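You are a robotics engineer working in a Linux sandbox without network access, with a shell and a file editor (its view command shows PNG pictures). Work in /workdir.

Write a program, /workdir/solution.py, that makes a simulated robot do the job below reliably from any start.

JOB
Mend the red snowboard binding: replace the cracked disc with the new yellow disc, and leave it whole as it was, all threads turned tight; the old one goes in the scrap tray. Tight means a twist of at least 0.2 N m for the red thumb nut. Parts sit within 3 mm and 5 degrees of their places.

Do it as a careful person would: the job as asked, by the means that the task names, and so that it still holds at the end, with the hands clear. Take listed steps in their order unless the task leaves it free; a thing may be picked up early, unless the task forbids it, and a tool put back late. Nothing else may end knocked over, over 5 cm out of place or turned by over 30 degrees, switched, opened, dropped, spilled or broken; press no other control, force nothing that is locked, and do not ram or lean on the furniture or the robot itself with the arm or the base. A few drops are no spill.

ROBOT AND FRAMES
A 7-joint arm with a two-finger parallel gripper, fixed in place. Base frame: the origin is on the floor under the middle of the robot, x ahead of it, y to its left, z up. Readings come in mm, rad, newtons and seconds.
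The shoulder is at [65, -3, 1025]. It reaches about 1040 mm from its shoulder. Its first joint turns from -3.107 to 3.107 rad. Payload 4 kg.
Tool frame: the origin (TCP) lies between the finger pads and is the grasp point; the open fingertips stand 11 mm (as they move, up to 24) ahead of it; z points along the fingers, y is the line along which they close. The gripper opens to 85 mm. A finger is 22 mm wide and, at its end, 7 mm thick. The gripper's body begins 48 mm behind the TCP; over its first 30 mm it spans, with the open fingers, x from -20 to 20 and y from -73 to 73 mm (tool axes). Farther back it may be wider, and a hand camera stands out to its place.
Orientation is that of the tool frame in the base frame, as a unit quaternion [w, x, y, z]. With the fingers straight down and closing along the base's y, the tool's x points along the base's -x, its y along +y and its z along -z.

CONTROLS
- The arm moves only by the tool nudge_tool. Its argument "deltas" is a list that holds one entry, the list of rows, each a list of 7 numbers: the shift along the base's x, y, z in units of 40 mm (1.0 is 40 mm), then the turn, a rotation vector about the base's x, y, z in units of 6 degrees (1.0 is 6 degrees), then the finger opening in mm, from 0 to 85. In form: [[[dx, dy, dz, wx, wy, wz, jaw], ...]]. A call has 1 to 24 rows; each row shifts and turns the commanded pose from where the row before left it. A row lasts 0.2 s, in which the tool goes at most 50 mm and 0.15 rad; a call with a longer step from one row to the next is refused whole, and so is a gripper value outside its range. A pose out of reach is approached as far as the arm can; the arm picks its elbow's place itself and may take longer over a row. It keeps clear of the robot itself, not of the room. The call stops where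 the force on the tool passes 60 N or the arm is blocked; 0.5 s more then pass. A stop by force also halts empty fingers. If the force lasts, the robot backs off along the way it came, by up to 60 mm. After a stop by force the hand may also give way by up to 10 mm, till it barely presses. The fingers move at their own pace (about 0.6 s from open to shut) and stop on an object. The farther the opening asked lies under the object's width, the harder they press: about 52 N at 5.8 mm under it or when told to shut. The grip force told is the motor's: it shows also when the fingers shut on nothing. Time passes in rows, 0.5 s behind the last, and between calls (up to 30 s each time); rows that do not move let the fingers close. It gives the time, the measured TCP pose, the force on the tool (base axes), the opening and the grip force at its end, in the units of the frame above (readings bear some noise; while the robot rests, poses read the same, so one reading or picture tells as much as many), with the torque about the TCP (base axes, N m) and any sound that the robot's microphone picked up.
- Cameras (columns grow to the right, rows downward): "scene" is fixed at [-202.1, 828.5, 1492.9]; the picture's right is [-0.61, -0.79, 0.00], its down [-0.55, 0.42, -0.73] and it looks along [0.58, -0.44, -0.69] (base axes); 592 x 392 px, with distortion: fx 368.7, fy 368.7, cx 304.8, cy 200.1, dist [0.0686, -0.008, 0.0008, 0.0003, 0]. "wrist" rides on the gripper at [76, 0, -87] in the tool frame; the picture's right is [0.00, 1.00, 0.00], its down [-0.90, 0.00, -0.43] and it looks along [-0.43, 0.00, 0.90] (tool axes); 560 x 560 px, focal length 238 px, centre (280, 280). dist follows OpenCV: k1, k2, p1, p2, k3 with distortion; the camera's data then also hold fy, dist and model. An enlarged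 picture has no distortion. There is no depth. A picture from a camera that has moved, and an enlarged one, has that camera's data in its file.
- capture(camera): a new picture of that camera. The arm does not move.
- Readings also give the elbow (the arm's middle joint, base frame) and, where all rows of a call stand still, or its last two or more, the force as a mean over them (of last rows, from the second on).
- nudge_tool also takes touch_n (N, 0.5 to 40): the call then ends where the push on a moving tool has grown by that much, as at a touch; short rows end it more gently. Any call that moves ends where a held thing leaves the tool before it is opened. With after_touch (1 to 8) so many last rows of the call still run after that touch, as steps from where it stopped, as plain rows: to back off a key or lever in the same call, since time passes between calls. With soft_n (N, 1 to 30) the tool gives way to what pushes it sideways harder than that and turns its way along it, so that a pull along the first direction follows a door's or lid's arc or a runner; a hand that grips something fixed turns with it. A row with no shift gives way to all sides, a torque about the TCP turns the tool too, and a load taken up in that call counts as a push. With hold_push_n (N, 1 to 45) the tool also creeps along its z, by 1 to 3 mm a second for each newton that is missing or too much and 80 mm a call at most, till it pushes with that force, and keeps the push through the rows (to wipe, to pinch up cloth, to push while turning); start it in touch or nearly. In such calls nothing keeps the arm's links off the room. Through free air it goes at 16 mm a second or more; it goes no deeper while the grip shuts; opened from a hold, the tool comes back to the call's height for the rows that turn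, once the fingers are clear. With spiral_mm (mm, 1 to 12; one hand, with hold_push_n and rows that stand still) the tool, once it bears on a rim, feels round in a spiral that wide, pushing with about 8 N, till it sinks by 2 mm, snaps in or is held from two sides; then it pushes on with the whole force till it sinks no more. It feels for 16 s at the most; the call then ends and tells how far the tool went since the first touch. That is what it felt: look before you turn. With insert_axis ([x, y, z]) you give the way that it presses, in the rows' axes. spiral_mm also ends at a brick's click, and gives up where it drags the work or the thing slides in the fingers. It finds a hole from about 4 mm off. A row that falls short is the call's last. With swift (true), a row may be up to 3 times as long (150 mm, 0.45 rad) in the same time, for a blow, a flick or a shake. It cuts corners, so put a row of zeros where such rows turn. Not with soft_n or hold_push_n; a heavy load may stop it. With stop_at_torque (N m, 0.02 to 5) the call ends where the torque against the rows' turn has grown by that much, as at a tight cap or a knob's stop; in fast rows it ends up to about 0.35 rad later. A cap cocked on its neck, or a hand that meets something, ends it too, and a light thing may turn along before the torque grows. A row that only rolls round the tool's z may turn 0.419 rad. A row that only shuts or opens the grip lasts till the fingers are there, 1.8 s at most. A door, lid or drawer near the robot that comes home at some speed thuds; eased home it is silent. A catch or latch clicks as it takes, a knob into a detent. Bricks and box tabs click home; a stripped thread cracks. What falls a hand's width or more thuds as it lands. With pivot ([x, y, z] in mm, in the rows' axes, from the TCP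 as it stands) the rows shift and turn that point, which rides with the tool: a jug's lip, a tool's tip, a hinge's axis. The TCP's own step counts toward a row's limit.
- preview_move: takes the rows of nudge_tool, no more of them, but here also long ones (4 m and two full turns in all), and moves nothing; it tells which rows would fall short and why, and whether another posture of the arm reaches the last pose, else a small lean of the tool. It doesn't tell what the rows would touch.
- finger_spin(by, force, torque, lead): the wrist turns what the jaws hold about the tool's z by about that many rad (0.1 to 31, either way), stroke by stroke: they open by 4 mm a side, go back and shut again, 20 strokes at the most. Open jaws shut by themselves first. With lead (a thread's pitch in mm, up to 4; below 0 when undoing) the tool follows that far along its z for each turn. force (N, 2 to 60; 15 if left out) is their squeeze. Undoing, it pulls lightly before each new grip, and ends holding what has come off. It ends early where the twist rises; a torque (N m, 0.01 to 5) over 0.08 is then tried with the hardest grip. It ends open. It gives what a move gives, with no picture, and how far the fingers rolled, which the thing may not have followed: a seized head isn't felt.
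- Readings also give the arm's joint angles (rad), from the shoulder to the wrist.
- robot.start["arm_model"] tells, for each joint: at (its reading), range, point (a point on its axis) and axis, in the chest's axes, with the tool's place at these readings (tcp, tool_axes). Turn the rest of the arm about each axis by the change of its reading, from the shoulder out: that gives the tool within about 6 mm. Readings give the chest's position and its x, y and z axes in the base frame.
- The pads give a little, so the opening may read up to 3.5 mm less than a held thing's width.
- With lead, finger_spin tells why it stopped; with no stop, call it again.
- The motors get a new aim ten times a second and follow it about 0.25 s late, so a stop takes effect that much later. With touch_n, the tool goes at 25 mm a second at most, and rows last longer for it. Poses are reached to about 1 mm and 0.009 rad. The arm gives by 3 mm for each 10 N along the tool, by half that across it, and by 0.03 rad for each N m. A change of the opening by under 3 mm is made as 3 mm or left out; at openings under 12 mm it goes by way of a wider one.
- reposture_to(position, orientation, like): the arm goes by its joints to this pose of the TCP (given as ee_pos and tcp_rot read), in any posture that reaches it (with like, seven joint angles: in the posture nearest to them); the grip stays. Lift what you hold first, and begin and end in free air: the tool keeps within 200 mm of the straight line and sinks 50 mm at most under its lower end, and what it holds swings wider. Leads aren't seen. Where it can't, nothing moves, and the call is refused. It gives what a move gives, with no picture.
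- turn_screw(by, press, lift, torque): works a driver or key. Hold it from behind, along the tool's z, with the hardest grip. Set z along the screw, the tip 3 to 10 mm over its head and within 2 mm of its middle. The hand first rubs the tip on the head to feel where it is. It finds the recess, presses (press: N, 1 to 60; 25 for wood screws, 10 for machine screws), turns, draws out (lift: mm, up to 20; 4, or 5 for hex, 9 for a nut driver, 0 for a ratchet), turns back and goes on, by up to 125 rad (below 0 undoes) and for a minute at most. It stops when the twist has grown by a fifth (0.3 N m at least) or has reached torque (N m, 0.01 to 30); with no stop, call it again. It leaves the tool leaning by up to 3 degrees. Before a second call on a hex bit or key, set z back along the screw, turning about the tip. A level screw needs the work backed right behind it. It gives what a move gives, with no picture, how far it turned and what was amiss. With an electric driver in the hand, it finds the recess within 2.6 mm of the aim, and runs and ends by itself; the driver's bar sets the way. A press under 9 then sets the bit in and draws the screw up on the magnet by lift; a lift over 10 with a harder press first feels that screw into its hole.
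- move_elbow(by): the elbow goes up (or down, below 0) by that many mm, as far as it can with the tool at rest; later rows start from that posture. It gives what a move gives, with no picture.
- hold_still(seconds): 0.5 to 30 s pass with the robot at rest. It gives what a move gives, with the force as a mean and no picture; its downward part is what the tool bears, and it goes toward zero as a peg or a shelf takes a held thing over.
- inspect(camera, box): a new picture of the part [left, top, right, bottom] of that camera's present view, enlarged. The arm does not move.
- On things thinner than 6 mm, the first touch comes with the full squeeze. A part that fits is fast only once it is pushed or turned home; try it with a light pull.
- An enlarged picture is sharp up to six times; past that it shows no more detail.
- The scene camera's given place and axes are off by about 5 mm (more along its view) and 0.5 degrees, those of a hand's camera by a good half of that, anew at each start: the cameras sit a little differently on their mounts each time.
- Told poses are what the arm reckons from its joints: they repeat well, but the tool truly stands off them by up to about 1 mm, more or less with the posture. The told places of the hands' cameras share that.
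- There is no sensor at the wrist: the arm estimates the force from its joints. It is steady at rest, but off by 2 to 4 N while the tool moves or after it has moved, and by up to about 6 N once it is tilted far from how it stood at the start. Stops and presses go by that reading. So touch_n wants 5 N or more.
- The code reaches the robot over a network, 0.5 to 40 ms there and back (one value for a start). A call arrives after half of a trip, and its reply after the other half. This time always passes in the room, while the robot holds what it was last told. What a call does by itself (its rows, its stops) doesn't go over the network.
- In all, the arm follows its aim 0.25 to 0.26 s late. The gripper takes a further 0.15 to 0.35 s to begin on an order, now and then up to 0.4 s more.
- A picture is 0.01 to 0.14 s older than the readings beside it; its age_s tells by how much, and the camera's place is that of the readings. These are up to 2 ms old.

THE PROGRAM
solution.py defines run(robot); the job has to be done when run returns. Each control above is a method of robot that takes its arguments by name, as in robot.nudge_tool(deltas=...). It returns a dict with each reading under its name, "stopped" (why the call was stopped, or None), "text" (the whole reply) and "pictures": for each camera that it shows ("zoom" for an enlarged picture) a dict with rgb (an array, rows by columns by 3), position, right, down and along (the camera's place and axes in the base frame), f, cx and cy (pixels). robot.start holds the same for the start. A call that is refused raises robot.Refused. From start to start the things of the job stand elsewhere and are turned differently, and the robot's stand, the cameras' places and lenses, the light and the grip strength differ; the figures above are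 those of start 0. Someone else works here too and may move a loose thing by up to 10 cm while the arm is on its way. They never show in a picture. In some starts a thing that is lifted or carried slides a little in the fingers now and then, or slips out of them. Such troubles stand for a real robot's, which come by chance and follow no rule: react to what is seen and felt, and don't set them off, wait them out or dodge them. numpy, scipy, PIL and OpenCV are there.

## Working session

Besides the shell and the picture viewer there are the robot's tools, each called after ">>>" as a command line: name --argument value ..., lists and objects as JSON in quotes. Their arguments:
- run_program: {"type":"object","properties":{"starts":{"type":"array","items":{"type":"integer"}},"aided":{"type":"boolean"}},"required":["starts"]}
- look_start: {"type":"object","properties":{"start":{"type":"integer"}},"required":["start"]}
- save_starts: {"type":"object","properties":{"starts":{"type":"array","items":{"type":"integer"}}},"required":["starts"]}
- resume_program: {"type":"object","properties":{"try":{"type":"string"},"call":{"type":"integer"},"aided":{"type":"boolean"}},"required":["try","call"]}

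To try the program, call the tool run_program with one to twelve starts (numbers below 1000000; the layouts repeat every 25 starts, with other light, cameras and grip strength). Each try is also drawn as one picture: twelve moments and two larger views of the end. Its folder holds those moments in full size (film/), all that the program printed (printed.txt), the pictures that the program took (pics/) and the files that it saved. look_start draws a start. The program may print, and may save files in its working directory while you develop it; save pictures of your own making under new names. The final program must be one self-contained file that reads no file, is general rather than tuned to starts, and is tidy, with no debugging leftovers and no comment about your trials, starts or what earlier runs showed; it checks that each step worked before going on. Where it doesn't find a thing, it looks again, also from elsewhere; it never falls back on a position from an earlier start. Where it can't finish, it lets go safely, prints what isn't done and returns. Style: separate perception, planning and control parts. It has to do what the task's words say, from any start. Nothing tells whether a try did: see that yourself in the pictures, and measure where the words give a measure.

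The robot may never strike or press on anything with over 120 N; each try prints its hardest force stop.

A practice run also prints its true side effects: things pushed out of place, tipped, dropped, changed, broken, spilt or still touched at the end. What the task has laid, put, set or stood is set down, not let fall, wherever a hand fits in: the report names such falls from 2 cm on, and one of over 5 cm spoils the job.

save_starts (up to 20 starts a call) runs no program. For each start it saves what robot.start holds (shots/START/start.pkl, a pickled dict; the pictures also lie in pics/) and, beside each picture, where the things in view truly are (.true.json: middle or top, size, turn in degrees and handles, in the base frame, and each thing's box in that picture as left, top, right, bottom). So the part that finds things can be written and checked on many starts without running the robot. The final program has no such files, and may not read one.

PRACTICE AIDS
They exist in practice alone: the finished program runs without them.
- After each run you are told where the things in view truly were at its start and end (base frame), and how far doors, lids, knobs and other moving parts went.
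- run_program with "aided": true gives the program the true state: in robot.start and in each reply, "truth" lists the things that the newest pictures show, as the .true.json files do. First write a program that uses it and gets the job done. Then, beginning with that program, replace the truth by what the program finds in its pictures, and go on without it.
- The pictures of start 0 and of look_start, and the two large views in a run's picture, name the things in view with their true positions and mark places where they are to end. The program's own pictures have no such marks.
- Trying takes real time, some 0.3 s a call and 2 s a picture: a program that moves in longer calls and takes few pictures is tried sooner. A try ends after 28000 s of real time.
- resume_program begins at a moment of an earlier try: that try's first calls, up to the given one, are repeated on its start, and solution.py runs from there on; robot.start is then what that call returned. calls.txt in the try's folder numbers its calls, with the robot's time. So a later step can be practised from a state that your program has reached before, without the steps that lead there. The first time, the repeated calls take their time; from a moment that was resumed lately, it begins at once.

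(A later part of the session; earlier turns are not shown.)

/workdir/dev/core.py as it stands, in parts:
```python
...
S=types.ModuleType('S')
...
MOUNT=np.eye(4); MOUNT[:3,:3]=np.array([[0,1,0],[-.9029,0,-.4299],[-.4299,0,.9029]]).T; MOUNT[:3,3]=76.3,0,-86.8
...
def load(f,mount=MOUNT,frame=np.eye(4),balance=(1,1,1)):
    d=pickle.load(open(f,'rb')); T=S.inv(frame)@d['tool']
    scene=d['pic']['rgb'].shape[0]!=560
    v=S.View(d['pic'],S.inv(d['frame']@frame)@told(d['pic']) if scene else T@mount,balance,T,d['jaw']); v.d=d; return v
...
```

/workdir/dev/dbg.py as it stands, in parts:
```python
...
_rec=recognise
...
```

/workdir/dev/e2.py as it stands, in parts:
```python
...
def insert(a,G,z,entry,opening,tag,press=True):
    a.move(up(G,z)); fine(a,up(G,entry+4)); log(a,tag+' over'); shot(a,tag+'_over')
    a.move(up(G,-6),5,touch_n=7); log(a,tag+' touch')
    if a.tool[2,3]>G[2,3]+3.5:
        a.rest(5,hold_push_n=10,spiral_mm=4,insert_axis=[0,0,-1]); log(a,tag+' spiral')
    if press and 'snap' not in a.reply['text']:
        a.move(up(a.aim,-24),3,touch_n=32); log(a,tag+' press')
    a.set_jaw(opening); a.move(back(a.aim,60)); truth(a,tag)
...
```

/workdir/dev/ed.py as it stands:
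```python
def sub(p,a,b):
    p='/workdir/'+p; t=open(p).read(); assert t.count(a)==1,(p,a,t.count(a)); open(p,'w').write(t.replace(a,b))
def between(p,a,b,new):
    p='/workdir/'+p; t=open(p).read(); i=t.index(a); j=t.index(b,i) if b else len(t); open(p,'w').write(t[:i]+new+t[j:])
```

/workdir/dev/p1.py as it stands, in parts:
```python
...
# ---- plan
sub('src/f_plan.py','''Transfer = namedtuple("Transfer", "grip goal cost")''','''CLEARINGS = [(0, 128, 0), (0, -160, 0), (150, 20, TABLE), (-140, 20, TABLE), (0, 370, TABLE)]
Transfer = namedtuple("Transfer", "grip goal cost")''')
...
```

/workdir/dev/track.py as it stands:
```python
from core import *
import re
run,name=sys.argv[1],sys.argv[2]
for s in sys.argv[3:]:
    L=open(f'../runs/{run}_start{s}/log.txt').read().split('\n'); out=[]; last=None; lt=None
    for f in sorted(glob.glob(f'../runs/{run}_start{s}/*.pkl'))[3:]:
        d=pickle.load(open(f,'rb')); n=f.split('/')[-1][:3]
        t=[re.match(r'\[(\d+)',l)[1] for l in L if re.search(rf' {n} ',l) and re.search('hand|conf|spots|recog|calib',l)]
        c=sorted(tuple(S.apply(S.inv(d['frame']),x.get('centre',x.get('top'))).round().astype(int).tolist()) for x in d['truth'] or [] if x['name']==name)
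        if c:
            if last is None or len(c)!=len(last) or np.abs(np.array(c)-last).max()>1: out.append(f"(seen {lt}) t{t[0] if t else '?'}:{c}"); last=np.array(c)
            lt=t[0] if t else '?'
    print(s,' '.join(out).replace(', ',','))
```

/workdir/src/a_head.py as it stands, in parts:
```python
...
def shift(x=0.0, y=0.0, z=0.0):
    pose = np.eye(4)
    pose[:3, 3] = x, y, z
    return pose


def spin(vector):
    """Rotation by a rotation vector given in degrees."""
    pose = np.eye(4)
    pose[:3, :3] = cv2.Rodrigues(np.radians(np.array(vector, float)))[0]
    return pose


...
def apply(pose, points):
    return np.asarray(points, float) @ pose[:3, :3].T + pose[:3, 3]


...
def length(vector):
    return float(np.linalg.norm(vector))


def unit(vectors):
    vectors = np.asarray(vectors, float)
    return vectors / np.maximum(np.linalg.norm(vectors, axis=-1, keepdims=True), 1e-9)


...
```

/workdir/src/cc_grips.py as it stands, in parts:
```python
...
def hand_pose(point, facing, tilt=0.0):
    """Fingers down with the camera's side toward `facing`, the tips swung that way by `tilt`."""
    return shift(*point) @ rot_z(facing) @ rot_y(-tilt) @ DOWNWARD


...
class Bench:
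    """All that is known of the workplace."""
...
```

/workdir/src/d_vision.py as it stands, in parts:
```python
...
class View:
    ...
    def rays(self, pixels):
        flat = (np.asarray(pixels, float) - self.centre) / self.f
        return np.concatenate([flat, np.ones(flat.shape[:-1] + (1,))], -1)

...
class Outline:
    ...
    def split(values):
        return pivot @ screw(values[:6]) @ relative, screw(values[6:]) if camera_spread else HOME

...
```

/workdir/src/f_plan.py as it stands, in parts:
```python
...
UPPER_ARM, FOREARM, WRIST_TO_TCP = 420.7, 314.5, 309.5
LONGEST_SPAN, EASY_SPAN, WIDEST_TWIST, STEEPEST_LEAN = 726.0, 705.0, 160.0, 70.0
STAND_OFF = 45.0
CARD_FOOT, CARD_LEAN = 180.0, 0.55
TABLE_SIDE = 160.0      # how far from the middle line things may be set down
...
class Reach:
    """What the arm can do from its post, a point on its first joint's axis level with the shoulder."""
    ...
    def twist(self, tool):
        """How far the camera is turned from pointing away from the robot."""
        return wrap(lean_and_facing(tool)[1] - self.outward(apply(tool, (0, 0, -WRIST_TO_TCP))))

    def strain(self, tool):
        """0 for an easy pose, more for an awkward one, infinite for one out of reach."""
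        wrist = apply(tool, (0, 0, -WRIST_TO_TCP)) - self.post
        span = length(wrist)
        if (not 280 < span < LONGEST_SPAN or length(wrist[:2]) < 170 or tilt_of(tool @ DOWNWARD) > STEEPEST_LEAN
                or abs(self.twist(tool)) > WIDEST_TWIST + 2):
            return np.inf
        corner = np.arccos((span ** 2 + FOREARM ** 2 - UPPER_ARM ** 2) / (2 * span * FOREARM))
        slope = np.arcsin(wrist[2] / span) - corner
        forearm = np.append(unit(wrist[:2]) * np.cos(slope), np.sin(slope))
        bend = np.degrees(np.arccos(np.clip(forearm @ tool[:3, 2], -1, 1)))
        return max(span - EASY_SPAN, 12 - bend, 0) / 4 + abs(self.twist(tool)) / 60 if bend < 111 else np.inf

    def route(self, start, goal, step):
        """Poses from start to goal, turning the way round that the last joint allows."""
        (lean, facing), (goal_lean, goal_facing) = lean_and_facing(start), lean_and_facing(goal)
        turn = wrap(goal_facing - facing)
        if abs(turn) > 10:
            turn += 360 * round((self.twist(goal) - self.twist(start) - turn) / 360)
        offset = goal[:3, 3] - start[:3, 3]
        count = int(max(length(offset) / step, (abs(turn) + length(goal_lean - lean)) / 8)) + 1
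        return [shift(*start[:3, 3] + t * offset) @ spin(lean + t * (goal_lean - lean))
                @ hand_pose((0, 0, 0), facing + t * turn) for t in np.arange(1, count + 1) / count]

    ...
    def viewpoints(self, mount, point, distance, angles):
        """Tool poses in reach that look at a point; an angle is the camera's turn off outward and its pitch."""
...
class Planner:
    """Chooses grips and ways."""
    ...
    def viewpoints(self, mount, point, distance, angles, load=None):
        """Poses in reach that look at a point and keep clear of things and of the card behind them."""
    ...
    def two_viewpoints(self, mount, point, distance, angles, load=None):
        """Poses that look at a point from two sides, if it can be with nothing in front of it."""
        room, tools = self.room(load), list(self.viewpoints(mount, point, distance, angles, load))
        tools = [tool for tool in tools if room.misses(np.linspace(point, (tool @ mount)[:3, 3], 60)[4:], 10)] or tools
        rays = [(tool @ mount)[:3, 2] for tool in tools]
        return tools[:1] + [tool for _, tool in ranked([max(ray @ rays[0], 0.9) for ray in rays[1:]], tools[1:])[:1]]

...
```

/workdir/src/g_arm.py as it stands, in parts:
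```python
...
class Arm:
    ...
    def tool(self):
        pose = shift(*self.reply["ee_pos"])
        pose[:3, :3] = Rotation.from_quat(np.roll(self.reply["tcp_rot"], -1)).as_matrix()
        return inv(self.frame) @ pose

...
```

```bash
cd /workdir; awk -F'[][]' '$2>=268&&$2<=300' runs/023_start54/log.txt | sed 's/  */ /g' | cut -c1-190; echo; awk -F'[][]' '$2>=412&&$2<=440' runs/023_start54/log.txt | sed 's/  */ /g' | cut -c1-190; cd dev; python3 track.py 023 'red highback' 0 3 5 9 37 77 81 86 | cut -c1-260;  python3 track.py 023 'red strap' 54 1 0 3 5 9 37 77 81 86 | cut -c1-260
```

```text
[272] is_held_down False p=[25. -0.2 55.9] l=[ 0. -0.] f=-92 F=[-0. -1. -1.] w=24.1
[275] in-hand 022 moved [2.4 0.2 1.4][ 0.2 -1.8 -0.3] 0.96
[275] load [25.1 -1.1 40.3][ 1.7 1.2 -91.2] TRUTH-err [ 1.1 -0.2 0.4] dyaw 19.2 tilt 1.8/0
[281] move_elbow {'by': 93.7874901453014} [ 37. 47. 23. 84. 158. -52. -28.]
[291] sag 55 [ 52. 55. 52. 85. 132. -62. -123.] p=[ -2.8 -119. 38.7] l=[-0. -2.] f=1 F=[-1. 1. 1.] w=24.1
[292] in-hand 023 moved [-0.9 0.1 -0. ][ 0.2 2.6 -0.5] 0.97
[292] load [ -0.1 -120. 11.3][ 0.2 -2.7 2.4] TRUTH-err [1.3 0.2 0.4] dyaw 19.8 tilt 2.7/2
[293] feel 0.9 p=[ -2.1 -120.2 34.8] l=[-0. 1.] f=1 F=[-0. 0. -1.] w=24.1
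[294] ! stopped in row 4: F touch
[294] feel 6.4 p=[ -1.9 -120.2 27.7] l=[-0. 1.] f=1 F=[-1. 0. 0.] w=24.1
[297] let go p=[ -0.7 -118.9 72.4] l=[-1. 1.] f=1 F=[-1. 1. -1.] w=33.6
[298] confirm thumb nut 024 True 0.97 moved [0.7 0.8] [ -0.3 -120.2 0.6][-0. -0. 0.8] TRUTH-err [ 1.3 -0.1 0.8] dyaw 18.2 tilt 0.0/0
[298] bring thumb nut
[299] move_elbow {'by': 58.94014282820473} [ 51. 38. 24. 91. 162. -55. -167.]

[417] is_held_down False p=[-25. 0.5 55.5] l=[ 0. -0.] f=-100 F=[-0. -0. -1.] w=23.5
[419] in-hand 025 moved [1.7 0. 0.3][-0.1 -0.7 -1.7] 0.96
[419] load [-25.4 -1.4 40.3][ 0.6 0.6 -98.6] TRUTH-err [0.1 0.1 0.4] dyaw -15.2 tilt 0.7/0
[426] move_elbow {'by': 83.03555580926869} [ 31. 51. 26. 76. 156. -58. -31.]
[436] sag 49 [ 42. 57. 50. 76. 135. -67. -124.] p=[ -2.3 -184.9 38.3] l=[ 0. -0.] f=-0 F=[-1. 0. 0.] w=23.5
[436] in-hand 026 moved [-0.5 0.1 0.1][ 0.2 1.4 -1.1] 0.96
[436] load [ -0.4 -184.8 12.3][ 0.4 -1.1 2.7] TRUTH-err [ 1.2 -0.3 0.5] dyaw -14.9 tilt 1.2/1
[438] feel 0.5 p=[ -1.6 -184.6 34.6] l=[0. 1.] f=-1 F=[-1. -0. 1.] w=23.5
[439] ! stopped in row 4: F touch
[439] feel 6.5 p=[ -0.9 -184.3 26.9] l=[0. 1.] f=-1 F=[-0. 0. 1.] w=23.5
0 (seen None) t30:[(68,0,77)] (seen 103) t106:[(68,0,96)] (seen 106) t111:[(-85,-159,90)] (seen 111) t118:[(-86,-159,43)] (seen 1077) t1090:[(-86,-159,54)] (seen 1090) t1095:[(68,0,138)] (seen 1095) t1104:[(68,0,97)]
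3 (seen None) t32:[(68,0,78)] (seen 108) t112:[(69,0,97)] (seen 112) t117:[(-84,-161,90)] (seen 117) t125:[(-84,-160,44)] (seen 1137) t1148:[(-84,-160,55)] (seen 1148) t1155:[(68,0,138)] (seen 1155) t1164:[(69,0,98)] (seen 1164) t1184:[(68,0,78)]
5 (seen None) t27:[(68,1,77)] (seen 102) t105:[(69,1,96)] (seen 105) t110:[(-85,-158,89)] (seen 110) t117:[(-85,-160,43)] (seen 1253) t1267:[(-84,-159,55)] (seen 1267) t1271:[(69,2,138)] (seen 1271) t1278:[(68,1,96)] (seen 1281) t1301:[(69,1,77)]
9 (seen None) t30:[(68,0,77)] (seen 105) t108:[(68,0,97)] (seen 108) t113:[(-85,-159,90)] (seen 113) t121:[(-85,-160,43)] (seen 860) t874:[(-83,-159,55)] (seen 874) t878:[(67,0,137)] (seen 878) t887:[(67,0,96)] (seen 900) t920:[(67,0,77)]
37 (seen None) t28:[(68,0,77)] (seen 106) t108:[(69,0,96)] (seen 108) t113:[(-85,-160,90)] (seen 113) t121:[(-85,-160,43)] (seen 901) t911:[(-85,-160,55)] (seen 911) t916:[(68,2,136)] (seen 916) t922:[(68,0,96)] (seen 932) t957:[(68,0,77)]
77 (seen None) t27:[(69,1,78)] (seen 100) t103:[(69,1,97)] (seen 103) t108:[(-85,-160,91)] (seen 108) t115:[(-84,-159,44)] (seen 842) t855:[(-84,-158,56)] (seen 855) t860:[(68,1,139)] (seen 860) t868:[(68,1,97)] (seen 868) t886:[(69,1,78)]
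81 (seen None) t29:[(69,-1,78)] (seen 140) t143:[(72,-1,96)] (seen 143) t148:[(-83,-160,91)] (seen 148) t156:[(-83,-160,44)] (seen 923) t933:[(-82,-159,54)] (seen 933) t938:[(71,-2,140)] (seen 938) t947:[(69,-2,97)] (seen 952) t973:[(69,-2,78)]
86 (seen None) t28:[(69,0,78)] (seen 107) t110:[(69,1,97)] (seen 110) t117:[(-84,-160,91)] (seen 117) t124:[(-84,-160,44)] (seen 847) t859:[(-84,-160,56)] (seen 859) t864:[(69,0,139)] (seen 864) t872:[(69,1,97)] (seen 879) t898:[(69,0,78)]
54 (seen None) t30:[(-35,-1,57)] (seen 72) t75:[(-35,0,75)] (seen 75) t81:[(69,-160,69)] (seen 81) t88:[(69,-160,39)] (seen 1021) t1030:[(69,-160,51)] (seen 1030) t1035:[(-35,-2,100)] (seen 1035) t1043:[(-35,0,75)] (seen 1057) t1077:[(-35,-1,57)]
1 (seen None) t28:[(-35,0,57)] (seen 72) t75:[(-36,-1,75)] (seen 75) t80:[(70,-160,69)] (seen 80) t87:[(71,-160,39)] (seen 1192) t1201:[(71,-160,50)] (seen 1201) t1206:[(-35,0,100)] (seen 1206) t1212:[(-35,0,76)] (seen 1212) t1224:[(-35,0,57)]
0 (seen None) t30:[(-35,-1,57)] (seen 75) t78:[(-34,-1,75)] (seen 78) t83:[(71,-161,69)] (seen 83) t90:[(71,-160,39)] (seen 654) t666:[(71,-160,50)] (seen 666) t677:[(131,19,37)] (seen 677) t683:[(131,21,7)]
3 (seen None) t32:[(-35,0,58)] (seen 78) t81:[(-35,0,76)] (seen 81) t88:[(70,-160,57)] (seen 88) t94:[(70,-160,40)] (seen 1184) t1194:[(70,-159,52)] (seen 1194) t1200:[(-34,0,95)] (seen 1200) t1208:[(-35,1,77)] (seen 1215) t1234:[(-35,0,58)]
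5 (seen None) t27:[(-35,1,57)] (seen 72) t76:[(-34,0,75)] (seen 76) t81:[(70,-159,69)] (seen 81) t87:[(70,-159,39)] (seen 1322) t1334:[(70,-159,50)] (seen 1334) t1339:[(-34,1,101)] (seen 1339) t1345:[(-35,1,75)] (seen 1345) t1363:[(-35,1,57)]
9 (seen None) t30:[(-35,-1,57)] (seen 77) t80:[(-35,-1,76)] (seen 80) t85:[(69,-161,70)] (seen 85) t92:[(70,-160,39)] (seen 920) t930:[(70,-160,50)] (seen 930) t935:[(-35,-1,85)] (seen 935) t942:[(-35,-1,76)] (seen 948) t967:[(-35,-1,57)]
37 (seen None) t28:[(-35,0,57)] (seen 76) t79:[(-35,0,75)] (seen 79) t85:[(71,-160,70)] (seen 85) t92:[(71,-160,39)] (seen 957) t967:[(71,-160,51)] (seen 967) t972:[(-36,0,100)] (seen 972) t980:[(-35,0,75)] (seen 980) t999:[(-35,0,57)]
77 (seen None) t27:[(-34,0,58)] (seen 73) t76:[(-34,0,76)] (seen 76) t82:[(70,-160,70)] (seen 82) t88:[(71,-159,40)] (seen 886) t899:[(72,-158,52)] (seen 899) t904:[(-36,0,101)] (seen 904) t911:[(-35,0,76)] (seen 911) t924:[(-34,0,58)]
81 (seen None) t29:[(-34,-1,58)] (seen 108) t111:[(-34,0,76)] (seen 111) t116:[(70,-160,70)] (seen 116) t123:[(71,-161,40)] (seen 973) t986:[(71,-162,51)] (seen 986) t992:[(-34,0,101)] (seen 992) t999:[(-34,-1,76)] (seen 999) t1019:[(-34,-1,58)]
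86 (seen None) t28:[(-35,0,58)] (seen 78) t81:[(-34,0,76)] (seen 81) t86:[(69,-160,70)] (seen 86) t93:[(70,-161,40)] (seen 898) t909:[(70,-161,51)] (seen 909) t914:[(-34,0,102)] (seen 914) t922:[(-35,0,76)] (seen 922) t942:[(-35,0,58)]
```

```bash
cd /workdir/dev; cat > /tmp/q.py <<'E'
import sys; sys.path.insert(0,'/workdir/dev')
from core import *
import re
def bends(post,tool):
    wrist=S.apply(tool,(0,0,-S.WRIST_TO_TCP))-post; span=S.length(wrist)
    slope=np.arcsin(wrist[2]/span)-np.arccos(np.clip((span**2+S.FOREARM**2-S.UPPER_ARM**2)/(2*span*S.FOREARM),-1,1))
    out=S.unit(wrist[:2]); f=np.append(out*np.cos(slope),np.sin(slope)); dn=np.append(out*np.sin(slope),-np.cos(slope)); z=tool[:3,2]
    return np.degrees([np.arctan2(z@dn,z@f),np.arcsin(z@np.cross(f,dn))]).round(),round(span)
for dr in sorted(glob.glob('../runs/023_start*')):
    out=[]
    for f in sorted(glob.glob(dr+'/*_rec.pkl'))[2:3]:
        d=pickle.load(open(f,'rb'))
        out+=[bends(d['post'],v['tool']) for v in d['views']]
    L=open(dr+'/log.txt').read(); post=d['post']
    for m in list(re.finditer(r'take True cost \d+ p=\[(.*?)\] l=\[(.*?)\] f=(\S+) .*? w=(\S+)',L)):
        p=np.array(m[1].split(),float); l=np.array(m[2].split()+[0],float)
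        if p[1]>200: out.append(('take',bends(post,S.shift(*p)@S.spin(l)@S.hand_pose((0,0,0),float(m[3])))))
    J=[[int(float(x)) for x in m.split()] for m in re.findall(r'(?:move_elbow \{.*?\}|sag \d+) \[(.*?)\]',L)]
    print(dr[8:],*out,'FLIP' if min(j[5] for j in J or [[9]*7])<0 else '')
E
python3 /tmp/q.py | sed 's/array//g; s/  */ /g'; python3 - <<'E'
import pickle
s=pickle.load(open('/workdir/shots/0/start.pkl','rb')); print(s['arm_model'])
E
```

```text
023_start0 (([ 47., -39.]), 620) (([-48., -17.]), 375) FLIP
023_start1 (([ 48., -39.]), 625) (([-10., 31.]), 460) ('take', (([ 62., -16.]), 703)) ('take', (([59., 1.]), 683)) FLIP
023_start3 (([ 60., -39.]), 692) (([-3., 30.]), 528) ('take', (([58., -8.]), 713)) 
023_start37 (([10., 28.]), 609) (([ 63., -62.]), 726) ('take', (([39., -9.]), 714)) 
023_start5 (([ 3., -29.]), 570) (([59., 63.]), 692) ('take', (([66., 9.]), 683)) ('take', (([41., 20.]), 703)) 
023_start54 (([ 49., -39.]), 633) (([-10., 31.]), 467) ('take', (([70., -7.]), 710)) FLIP
023_start77 (([ 59., -39.]), 687) (([-3., 30.]), 523) ('take', (([56., 19.]), 705)) 
023_start79 (([50., 39.]), 637) (([-10., -30.]), 470) ('take', (([70., -7.]), 708)) ('take', (([71., -7.]), 714)) FLIP
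023_start81 (([ 4., 29.]), 576) (([ 49., -62.]), 704) ('take', (([51., 7.]), 720)) 
023_start83 (([63., 39.]), 704) (([ -3., -29.]), 535) 
023_start86 (([ 5., 29.]), 582) (([ 49., -62.]), 703) ('take', (([42., 2.]), 701)) 
023_start9 (([ 55., -39.]), 666) (([-4., 30.]), 506) ('take', (([57., 14.]), 698)) 
{'at': [1.0376, 0.28955, -0.04922, 1.46747, 0.01449, 1.38474, 2.0546], 'range': [[-3.05433, 3.05433], [-2.19911, 2.19911], [-3.05433, 3.05433], [0.03491, 2.53073], [-3.05433, 3.05433], [-2.04204, 2.04204], [-3.05433, 3.05433]], 'point': [[60.0, 0.0, -128.4], [64.6, -2.7, 0.0], [100.6, 45.7, 201.6], [125.5, 100.4, 403.3], [215.1, 284.8, 364.9], [263.3, 377.1, 345.3], [263.2, 377.2, 177.9]], 'axis': [[0.0, 0.0, 1.0], [-0.8612, 0.5082, 0.0], [-0.1451, -0.2458, -0.9584], [-0.8842, 0.467, 0.0141], [-0.4567, -0.8702, 0.1848], [-0.8855, 0.4646, -0.0002], [-0.0003, -0.0001, 1.0]], 'slides': [False, False, False, False, False, False, False], 'tcp': [263.2, 377.2, 35.8], 'tool_axes': [[-1.0, -0.0006, -0.0003], [-0.0006, 1.0, 0.0001], [0.0003, 0.0001, -1.0]]}
```

```bash
cd /workdir/dev; python3 - <<'E'
from ed import *
c='src/f_plan.py'
sub(c,'''LONGEST_SPAN, EASY_SPAN, WIDEST_TWIST, STEEPEST_LEAN = 726.0, 705.0, 160.0, 70.0
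''','''LONGEST_SPAN, EASY_SPAN, WIDEST_TWIST, STEEPEST_LEAN = 726.0, 705.0, 160.0, 70.0
LEAST_DROOP, MOST_BEND = 18.0, 111.0    # a wrist that is straighter may flip over; it cannot bend any more
''')
between(c,'        forearm = np.append(unit(wrist[:2])','    def route','''        forearm, under = (np.append(unit(wrist[:2]) * np.cos(a), np.sin(a)) for a in (slope, slope - np.pi / 2))
        bend, droop = np.degrees([np.arccos(forearm @ tool[:3, 2]), np.arcsin(under @ tool[:3, 2])])
        if bend > MOST_BEND or droop < LEAST_DROOP:
            return np.inf
        return max(span - EASY_SPAN, 30 - droop, 0) / 4 + abs(self.twist(tool)) / 60

    def haven(self, tool):
        """The tool, turned as it is, drawn back and up to where the arm has room to unwind."""
        wrist = apply(tool, (0, 0, -WRIST_TO_TCP))
        return shift(*self.post + 430 * np.append(unit((wrist - self.post)[:2]), 0.9) - wrist) @ tool

''')
E
python3 t3.py | cut -c1-200; cat > t19.py <<'E'
from core import *
POSTS=[[-523,28],[-622,-72],[-455,-80],[-572,-122],[-522,78],[-622,-23],[-472,-72],[-573,-23]]
for post in POSTS:
    b=S.Bench(); P=S.Planner(b,S.Reach(np.array(post+[254.]))); out=[]
    for pt,r in (((120,390,-10),45),((180,320,-10),45),((0,-120,0),13),((-130,20,-20),13),((0,0,20),45),((70,-160,20),80),((-80,400,-10),45),((200,0,-20),45),((150,450,-20),45)):
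        T=P.two_viewpoints(MOUNT,np.array(pt,float),190+r,S.FROM_ASIDE); rays=[(t@MOUNT)[:3,2] for t in T]
        out.append(f"{np.degrees(np.arccos(min(rays[0]@rays[-1],1))):.0f}" if T else 'X')
    out.append('|'); 
    for pl in S.LOOKOUTS: out.append(int(next(P.viewpoints(MOUNT,np.array((*pl,0.)),360,S.STRAIGHT_ON),None) is not None))
    out.append('|');
    for turn,d,pitch in ((100,280,-5),(0,240,-20),(-100,260,-5)): out.append(int(next(P.viewpoints(MOUNT,np.array((0,0,40.)),d,[(turn, pitch), (turn, -5), (0.7 * turn, 5)]),None) is not None))
    out.append([len(list(P.reach.viewpoints(MOUNT,np.array(post+[0.])+(560,0,0),450,[a]))) for a in [(0,-5),(0,10),(0,20)]])
    print(post,*out)
E
python3 t19.py
```

```text
clouds 0.45964503288269043 [87567, 10104, 3588, 322, 322, 5408, 5149, 3026, 3588, 7312] 9848
0 [-523.   28.] ['stra 7 z44', 'high 8 z61', 'foot 3 z56', 'thum 3 z25', 'thum 4 z25', 'crac 8 z44', 'yell 37 z32', 'thum 3 z25', 'thum 4 z44', 'foot 3 z56', 'high 8 z61', 'stra 7 z44'] 2.4
1 [-472.  -72.] ['stra 7 z44', 'high 7 z61', 'foot 3 z56', 'thum 3 z25', 'thum 4 z25', 'crac 20 z45', 'yell 38 z32', 'thum 3 z25', 'thum 4 z25', 'foot 3 z56', 'high 7 z61', 'stra 7 z44'] 2.1
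2 [-472.  -72.] ['stra 7 z44', 'high 7 z61', 'foot 3 z56', 'thum 3 z25', 'thum 4 z25', 'crac 8 z44', 'yell 40 z38', 'thum 3 z25', 'thum 4 z25', 'foot 3 z56', 'high 7 z61', 'stra 7 z44'] 1.9
3 [-455.  -80.] ['stra 7 z44', 'high 7 z61', 'foot 3 z56', 'thum 3 z25', 'thum 4 z25', 'crac 8 z44', 'yell 54 z43', 'thum 3 z25', 'thum 4 z25', 'foot 3 z56', 'high 7 z61', 'stra 7 z44'] 1.9
4 [-522.   78.] ['stra 7 z44', 'high 8 z61', 'foot 3 z56', 'thum 3 z25', 'thum 4 z54', 'crac 8 z44', 'yell 20 z32', 'thum 3 z25', 'thum 4 z59', 'foot 3 z56', 'high 8 z61', 'stra 7 z44'] 2.1
5 [-572. -122.] ['stra 7 z44', 'high 7 z61', 'foot 3 z56', 'thum 3 z25', 'thum 4 z25', 'crac 19 z45', 'yell 64 z41', 'thum 3 z25', 'thum 4 z25', 'foot 3 z56', 'high 7 z61', 'stra 7 z44'] 2.0
6 [-622.  -23.] ['stra 33 z44', 'high 16 z61', 'foot 3 z56', 'thum 3 z25', 'thum 4 z25', 'crac 18 z45', 'yell 60 z32', 'thum 3 z25', 'thum 4 z54', 'foot 3 z56', 'high 16 z61', 'stra 33 z44'] 2.2
7 [-573.  -23.] ['stra 7 z44', 'high 7 z61', 'foot 3 z56', 'thum 3 z25', 'thum 4 z25', 'crac 8 z44', 'yell NONE', 'thum 3 z25', 'thum 4 z44', 'foot 3 z56', 'high 7 z61', 'stra 7 z44'] 1.7
8 [-573.  -23.] ['stra 7 z44', 'high 7 z61', 'foot 3 z56', 'thum 3 z25', 'thum 4 z25', 'crac 8 z44', 'yell 33 z41', 'thum 3 z25', 'thum 4 z44', 'foot 3 z56', 'high 7 z61', 'stra 7 z44'] 2.0
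9 [-472.  -72.] ['stra 7 z44', 'high 7 z61', 'foot 3 z56', 'thum 3 z25', 'thum 4 z25', 'crac 8 z44', 'yell 40 z46', 'thum 3 z25', 'thum 4 z25', 'foot 3 z56', 'high 7 z61', 'stra 7 z44'] 1.4
10 [-572.  -73.] ['stra 7 z44', 'high 7 z61', 'foot 3 z56', 'thum 3 z25', 'thum 4 z25', 'crac 8 z44', 'yell NONE', 'thum 3 z25', 'thum 4 z25', 'foot 3 z56', 'high 7 z61', 'stra 7 z44'] 1.6
11 [-622.  -72.] ['stra 10 z44', 'high 10 z61', 'foot 3 z56', 'thum 3 z25', 'thum 4 z25', 'crac 18 z45', 'yell NONE', 'thum 3 z25', 'thum 4 z25', 'foot 3 z56', 'high 10 z61', 'stra 10 z44'] 1.7
12 [-572.  -73.] ['stra 7 z44', 'high 7 z61', 'foot 3 z56', 'thum 3 z25', 'thum 4 z25', 'crac 8 z44', 'yell 82 z34', 'thum 3 z25', 'thum 4 z25', 'foot 3 z56', 'high 7 z61', 'stra 7 z44'] 2.1
[-523, 28] 45 45 39 62 33 33 33 61 45 | 1 1 1 1 1 1 1 1 | 1 1 1 [1, 1, 0]
[-622, -72] 61 X 39 32 33 45 45 0 X | 1 1 1 1 1 1 1 1 | 1 1 1 [1, 1, 0]
[-455, -80] 45 45 39 37 33 33 33 33 45 | 1 1 1 1 1 1 1 1 | 1 1 1 [1, 1, 0]
[-572, -122] 61 0 39 37 33 33 45 0 X | 1 1 1 1 1 1 1 1 | 1 1 1 [1, 1, 0]
[-522, 78] 33 45 39 45 33 33 33 45 45 | 1 1 1 1 1 1 1 1 | 1 1 1 [1, 1, 0]
[-622, -23] 61 0 39 32 33 45 33 61 X | 1 1 1 1 1 1 1 1 | 1 1 1 [1, 1, 0]
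[-472, -72] 45 45 39 36 33 33 33 33 45 | 1 1 1 1 1 1 1 1 | 1 1 1 [1, 1, 0]
[-573, -23] 45 45 39 32 33 33 33 61 61 | 1 1 1 1 1 1 1 1 | 1 1 1 [1, 1, 0]
```

```bash
cd /workdir; ls; ls src dev bak runs | head -150; wc -l src/*.py
```

```text
bak
dev
pics
runs
shots
solution.py
src
start0
bak:
src_018
src_019
src_022
src_023
src_pre020
src_pre022
src_pre023

dev:
X0.npy
ba.py
brief.sh
core.py
dbg.py
e1.py
e2.py
e3.py
ed.py
exp.py
fitshape.py
inject.py
layouts.py
lib.py
lib_old.py
meas.py
mk.sh
mki.py
mont.py
p1.py
p2.py
p3.py
shape.pkl
shapes.py
t1.py
t10.py
t11.py
t12.py
t13.py
t14.py
t15.py
t16.py
t17.py
t18.py
t19.py
t2.py
t3.py
t4.py
t5.py
t6.py
t7.py
t8.py
t9.py
track.py
x1.py

runs:
002_start0
003_start0
004_start0
005_start0
006_start0
007_start0
008_start0
009_start0
010_start0
011_start0
012_start0
013_start0
014_start0
015_start11
015_start12
016_start0
016_start11
016_start5
016_start6
017_start0
017_start11
017_start2
017_start3
017_start6
017_start8
018_start0
018_start11
018_start2
018_start5
018_start6
018_start8
019_start0
019_start11
019_start2
019_start26
019_start28
019_start29
019_start32
019_start35
019_start37
019_start5
019_start6
019_start8
020_start37
020_start5
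020_start51
020_start53
020_start54
020_start56
020_start57
020_start59
020_start60
020_start61
020_start62
020_start75
021_start0
021_start1
021_start10
021_start11
021_start2
021_start3
021_start4
021_start5
021_start6
021_start7
021_start8
021_start9
022_start0
022_start1
022_start11
022_start2
022_start3
022_start37
022_start5
022_start54
022_start6
022_start7
022_start8
022_start9
023_start0
023_start1
023_start3
023_start37
023_start5
023_start54
023_start77
023_start79
023_start81
023_start83
023_start86
023_start9

  126 src/a_head.py
   92 src/b_mesh.py
  125 src/c_parts.py
  185 src/cc_grips.py
  301 src/d_vision.py
  120 src/e_eyes.py
  265 src/f_plan.py
  138 src/g_arm.py
  538 src/h_job.py
 1890 total
```

```bash
cd /workdir; cat src/f_plan.py
```

```text
# ================================================================ planning

UPPER_ARM, FOREARM, WRIST_TO_TCP = 420.7, 314.5, 309.5
LONGEST_SPAN, EASY_SPAN, WIDEST_TWIST, STEEPEST_LEAN = 726.0, 705.0, 160.0, 70.0
LEAST_DROOP, MOST_BEND = 18.0, 111.0    # a wrist that is straighter may flip over; it cannot bend any more
STAND_OFF = 45.0
CARD_FOOT, CARD_LEAN = 180.0, 0.55
TABLE_SIDE = 160.0      # how far from the middle line things may be set down
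CLEARINGS = ([(x, y, 0) for x, y in ((0, 135), (0, -160), (-15, -120), (-15, -200), (65, -160), (60, 110))]
             + [(x, y, TABLE) for x, y in ((132, 20), (-132, 20), (132, -160), (-80, 345), (20, 360), (110, 335))])
Transfer = namedtuple("Transfer", "grip goal cost")


def lean_and_facing(pose):
    """Splits a tool's orientation into a lean away from straight down and a heading."""
    lean = unit((pose[1, 2], -pose[0, 2], 0)) * tilt_of(pose @ DOWNWARD)
    return lean, heading((spin(-lean) @ pose)[:3, 0])


class Reach:
    """What the arm can do from its post, a point on its first joint's axis level with the shoulder."""

    def __init__(self, post):
        self.post = post

    def outward(self, point):
        return heading(np.subtract(point, self.post))

    def twist(self, tool):
        """How far the camera is turned from pointing away from the robot."""
        return wrap(lean_and_facing(tool)[1] - self.outward(apply(tool, (0, 0, -WRIST_TO_TCP))))

    def strain(self, tool):
        """0 for an easy pose, more for an awkward one, infinite for one out of reach."""
        wrist = apply(tool, (0, 0, -WRIST_TO_TCP)) - self.post
        span = length(wrist)
        if (not 280 < span < LONGEST_SPAN or length(wrist[:2]) < 170 or tilt_of(tool @ DOWNWARD) > STEEPEST_LEAN
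                or abs(self.twist(tool)) > WIDEST_TWIST + 2):
            return np.inf
        corner = np.arccos((span ** 2 + FOREARM ** 2 - UPPER_ARM ** 2) / (2 * span * FOREARM))
        slope = np.arcsin(wrist[2] / span) - corner
        forearm, under = (np.append(unit(wrist[:2]) * np.cos(a), np.sin(a)) for a in (slope, slope - np.pi / 2))
        bend, droop = np.degrees([np.arccos(forearm @ tool[:3, 2]), np.arcsin(under @ tool[:3, 2])])
        if bend > MOST_BEND or droop < LEAST_DROOP:
            return np.inf
        return max(span - EASY_SPAN, 30 - droop, 0) / 4 + abs(self.twist(tool)) / 60

    def haven(self, tool):
        """The tool, turned as it is, drawn back and up to where the arm has room to unwind."""
        wrist = apply(tool, (0, 0, -WRIST_TO_TCP))
        return shift(*self.post + 430 * np.append(unit((wrist - self.post)[:2]), 0.9) - wrist) @ tool

    def route(self, start, goal, step):
        """Poses from start to goal, turning the way round that the last joint allows."""
        (lean, facing), (goal_lean, goal_facing) = lean_and_facing(start), lean_and_facing(goal)
        turn = wrap(goal_facing - facing)
        if abs(turn) > 10:
            turn += 360 * round((self.twist(goal) - self.twist(start) - turn) / 360)
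        offset = goal[:3, 3] - start[:3, 3]
        count = int(max(length(offset) / step, (abs(turn) + length(goal_lean - lean)) / 8)) + 1
        return [shift(*start[:3, 3] + t * offset) @ spin(lean + t * (goal_lean - lean))
                @ hand_pose((0, 0, 0), facing + t * turn) for t in np.arange(1, count + 1) / count]

    def elbow_sag(self, tool, elbow):
        """How far the elbow lies under the highest place it could have."""
        axis = unit(apply(tool, (0, 0, -WRIST_TO_TCP)) - self.post)
        spoke = elbow - self.post - axis * (axis @ (elbow - self.post))
        return length(spoke) * length(axis[:2]) - spoke[2]

    def viewpoints(self, mount, point, distance, angles):
        """Tool poses in reach that look at a point; an angle is the camera's turn off outward and its pitch."""
        for side, pitch in angles:
            tool = hand_pose((0, 0, 0), self.outward(point) + side, pitch + tilt_of(mount))
            tool = shift(*point - apply(tool @ mount, (0, 0, distance))) @ tool
            if self.strain(tool) < np.inf:
                yield tool


class Room:
    """The space that a set of placed meshes leaves free."""

    CELL, CELLS = 4.0, 500

    def __init__(self, bodies):
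        self.points = np.vstack([apply(pose, mesh.cloud) for mesh, pose in bodies])
        self.skyline = lru_cache(self.skyline)

    @cached_property
    def tree(self):
        return cKDTree(self.points)

    @cached_property
    def heights(self):
        heights = np.full((self.CELLS, self.CELLS), TABLE, np.float32)
        np.maximum.at(heights, self.cells(self.points), self.points[:, 2])
        return heights

    def cells(self, points):
        return tuple(np.clip(points[:, :2] / self.CELL + self.CELLS / 2, 0, self.CELLS - 1).astype(int).T)

    def skyline(self, margin):
        """For each cell, the height of the highest thing within the margin."""
        return cv2.dilate(self.heights, np.ones((2 * int(margin / self.CELL) + 1,) * 2, np.uint8))

    def admits(self, points, gap):
        return points[:, 2].min() > TABLE + gap and self.misses(points, gap)

    def misses(self, points, gap):
        low = points[points[:, 2] < self.skyline(gap + self.CELL)[self.cells(points)] + gap]
        return np.isinf(self.tree.query(low, distance_upper_bound=gap)[0]).all()

    def safe_height(self, poses, points, margin, headroom):
        """How high these poses' origins must lie for points that ride on them to pass over everything."""
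        heights = self.skyline(margin)
        needed = [-np.inf]
        for pose in poses:
            placed = apply(pose, points)
            lift = (heights[self.cells(placed)] + headroom - placed[:, 2]).max()
            if lift > 0:
                needed.append(pose[2, 3] + lift)
        return max(needed)


class Planner:
    """Chooses grips and ways."""

    def __init__(self, bench, reach):
        self.bench, self.reach, self.wrist = bench, reach, wrist_mesh().cloud[::6]
        self.last_room = None, None

    def room(self, without):
        """The free space as it is now, but for one part."""
        bodies = self.bench.bodies(without)
        key = [(id(mesh), pose.tobytes()) for mesh, pose in bodies]
        if key != self.last_room[0]:
            self.last_room = key, Room(bodies)
        return self.last_room[1]

    def hand(self, jaw):
        return np.vstack([hand_mesh(round(jaw)).cloud, self.wrist])

    def way(self, start, goal, jaws, load=None, hold=None):
        """Corners of a way over everything, as low as is safe, while the opening goes from one of `jaws` to the other.

        `load` is a part held with the tool at `hold`.
        """
        room = self.room(load)
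        hand = np.vstack([self.hand(jaw)[::5] for jaw in {*jaws, sum(jaws) / 2}])
        riders = [(hand, 9, 9), (apply(inv(hold), load.mesh.cloud), 9, load.slack)] if load else [(hand, 14, 14)]
        across, along, _ = goal[:3, 3] - start[:3, 3]
        bends, ways = [[]], []
        if load and min(abs(across), abs(along)) > 40:
            bends += [[shift(across, 0, 0) @ start], [shift(0, along, 0) @ start]]
        for bend in bends:
            corners = [start, *bend, goal]
            poses = [start] + [pose for leg in zip(corners, corners[1:]) for pose in self.reach.route(*leg, 10)]
            height = max(room.safe_height(poses, *rider) for rider in riders)
            over = [raised(corner, max(height - corner[2, 3], 0)) for corner in corners]
            ways.append((max(height, 0) + 8 * len(bend), over if height > start[2, 3] else over[1:]))
        corners = min(ways, key=lambda way: way[0])[1]
        return corners + [goal] * bool(corners[-1][2, 3] > goal[2, 3])

    def viewpoints(self, mount, point, distance, angles, load=None):
        """Poses in reach that look at a point and keep clear of things and of the card behind them."""
        room, hand = self.room(load), self.hand(85)[::5]
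        for farther in (0, 40, 80):
            for tool in self.reach.viewpoints(mount, point, distance + farther, angles):
                x, _, z = apply(tool, hand).T
                if room.safe_height([tool], hand, 20, 20) == -np.inf and all(x < CARD_FOOT + CARD_LEAN * (z - TABLE)):
                    yield tool

    def two_viewpoints(self, mount, point, distance, angles, load=None):
        """Poses that look at a point from two sides, if it can be with nothing in front of it."""
        room, tools = self.room(load), list(self.viewpoints(mount, point, distance, angles, load))
        tools = [tool for tool in tools if room.misses(np.linspace(point, (tool @ mount)[:3, 3], 60)[4:], 10)] or tools
        rays = [(tool @ mount)[:3, 2] for tool in tools]
        return tools[:1] + [tool for _, tool in ranked([max(ray @ rays[0], 0.9) for ray in rays[1:]], tools[1:])[:1]]

    def strain(self, tool, lift):
        strain = self.reach.strain(tool)
        if strain < np.inf:
            strain = max(strain, self.reach.strain(raised(tool, lift)), self.reach.strain(backed(tool, STAND_OFF)))
        return strain

    def has_room(self, room, tool, grip):
        """Whether the open hand can come to this pose and shut there."""
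        shut, opened = hand_mesh(round(grip.width)).cloud, self.hand(grip.opening)
        return (room.admits(apply(tool, shut), 1.1) and room.admits(apply(tool, self.wrist), 4)
                and all(room.admits(apply(backed(tool, back), opened), 1.5) for back in (0, 20, STAND_OFF)))

    def would_hook(self, part):
        """Whether a part that is lifted from where it lies would catch a loose one."""
        loose = [(other.mesh, other.pose) for other in self.bench.neighbours(part)]
        swept = np.vstack([apply(raised(part.pose, height), part.mesh.cloud) for height in range(10, 100, 5)])
        return bool(loose) and not Room(loose).misses(swept, 2.5)

    def suits(self, room, part, pose, grip):
        return self.strain(pose @ grip.pose, part.entry + 10) < np.inf and self.has_room(room, pose @ grip.pose, grip)

    def can_carry(self, room, part, pose, goal, grip):
        """Whether a part held in this grip can be carried from a pose to a goal and let go there."""
        ends = [raised(end @ grip.pose, 12) for end in (pose, goal)]
        return self.has_room(room, goal @ grip.pose, grip) and all(
            self.reach.strain(corner) < np.inf for corner in self.way(*ends, (grip.width,) * 2, part, grip.pose))

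    def transfer(self, part, pose, goals, grips, held=False):
        """The easiest of the grips with which a part can be brought from a pose to one of the goals, or None."""
        room, best, lift = self.room(part), Transfer(None, None, np.inf), part.entry + 10
        firsts = [grip.cost + (0 if held else self.strain(pose @ grip.pose, lift)) for grip in grips]
        ways = [length(apply(goal - pose, part.mesh.middle)) / 50 for goal in goals]
        for first, grip in ranked(firsts, grips):
            if first + min(ways, default=np.inf) >= best.cost - 1:
                break
            if held or self.has_room(room, pose @ grip.pose, grip):
                costs = [first + way + self.strain(goal @ grip.pose, lift) for way, goal in zip(ways, goals)]
                for cost, goal in ranked(costs, goals):
                    if cost < best.cost and self.can_carry(room, part, pose, goal, grip):
                        best = Transfer(grip, goal, cost)
        return best if best.grip else None

    def places(self, part, pose):
        """Free places for a part, with the side down that is down in this pose."""
        room, places = self.room(part), []
        for turn in yaws(360, 30):
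            points = apply(turn @ pose, part.mesh.cloud[::3])
            foot = np.append((points.min(0) + points.max(0))[:2] / 2, apply(pose, part.mesh.points)[:, 2].min())
            for clearing in CLEARINGS:
                placed = points + clearing - foot
                if (np.abs(placed[:, 0]).max() < (TABLE_SIDE if clearing[2] else BOARD_SIDE)
                        and room.admits(placed + (0, 0, 11), 8)):
                    places.append(shift(*clearing - foot) @ turn @ pose)
        return places

    def stands(self, part):
        """Free places for a part that is upright."""
        if part is self.bench.highback:
            room = self.room(part)
            return [pose for pose in edge_stands() if room.admits(apply(raised(pose, 9), part.mesh.cloud), 3.5)]
        return [part.park] * (part.park is not None) + self.places(part, HOME)

    def fitting(self, part, grips):
        """The grips in which the hand meets the part with nothing but its pads."""
        itself = Room([(part.mesh, HOME)])
        return [grip for grip in grips if all(
            itself.misses(apply(backed(grip.pose, back), self.hand(jaw)), 1.5)
            for back, jaw in ((0, grip.width + 8), (0, grip.opening), (15, grip.opening), (30, grip.opening)))]

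    def toward(self, part, goals, grips):
        """A transfer to one of the goals, or else to a place from which there is one, or None."""
        room = self.room(part)
        useful = [grip for grip in grips if any(self.suits(room, part, goal, grip) for goal in goals)]
        return self.transfer(part, part.pose, goals, useful) or self.transfer(part, part.pose, [
            pose for pose in self.places(part, part.pose) if self.transfer(part, pose, goals, useful)], grips)

    def stopover(self, part, goals):
        """For a part that lies awkwardly: a transfer that stands it up, tips it over or lays it elsewhere."""
        grips = part.grips + self.fitting(part, part.spare_grips)
        stands = [pose for pose in self.stands(part) if self.transfer(part, pose, goals, part.grips)]
        transfer = self.toward(part, stands, grips)
        tilts = [tilt for beyond, tilt in part.tips if tilt_of(part.pose) > beyond]
        if transfer is None and tilts:
            tipped = [raised(pose, 4) for sign in (1, -1) for pose in self.places(part, rot_y(sign * tilts[0]))]
            transfer = self.toward(part, tipped, grips)
        elsewhere = [pose for pose in self.places(part, part.pose) if apart(pose, part.pose, part.mesh.middle)[0] > 30]
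        return transfer or self.transfer(part, part.pose, elsewhere, grips)
```

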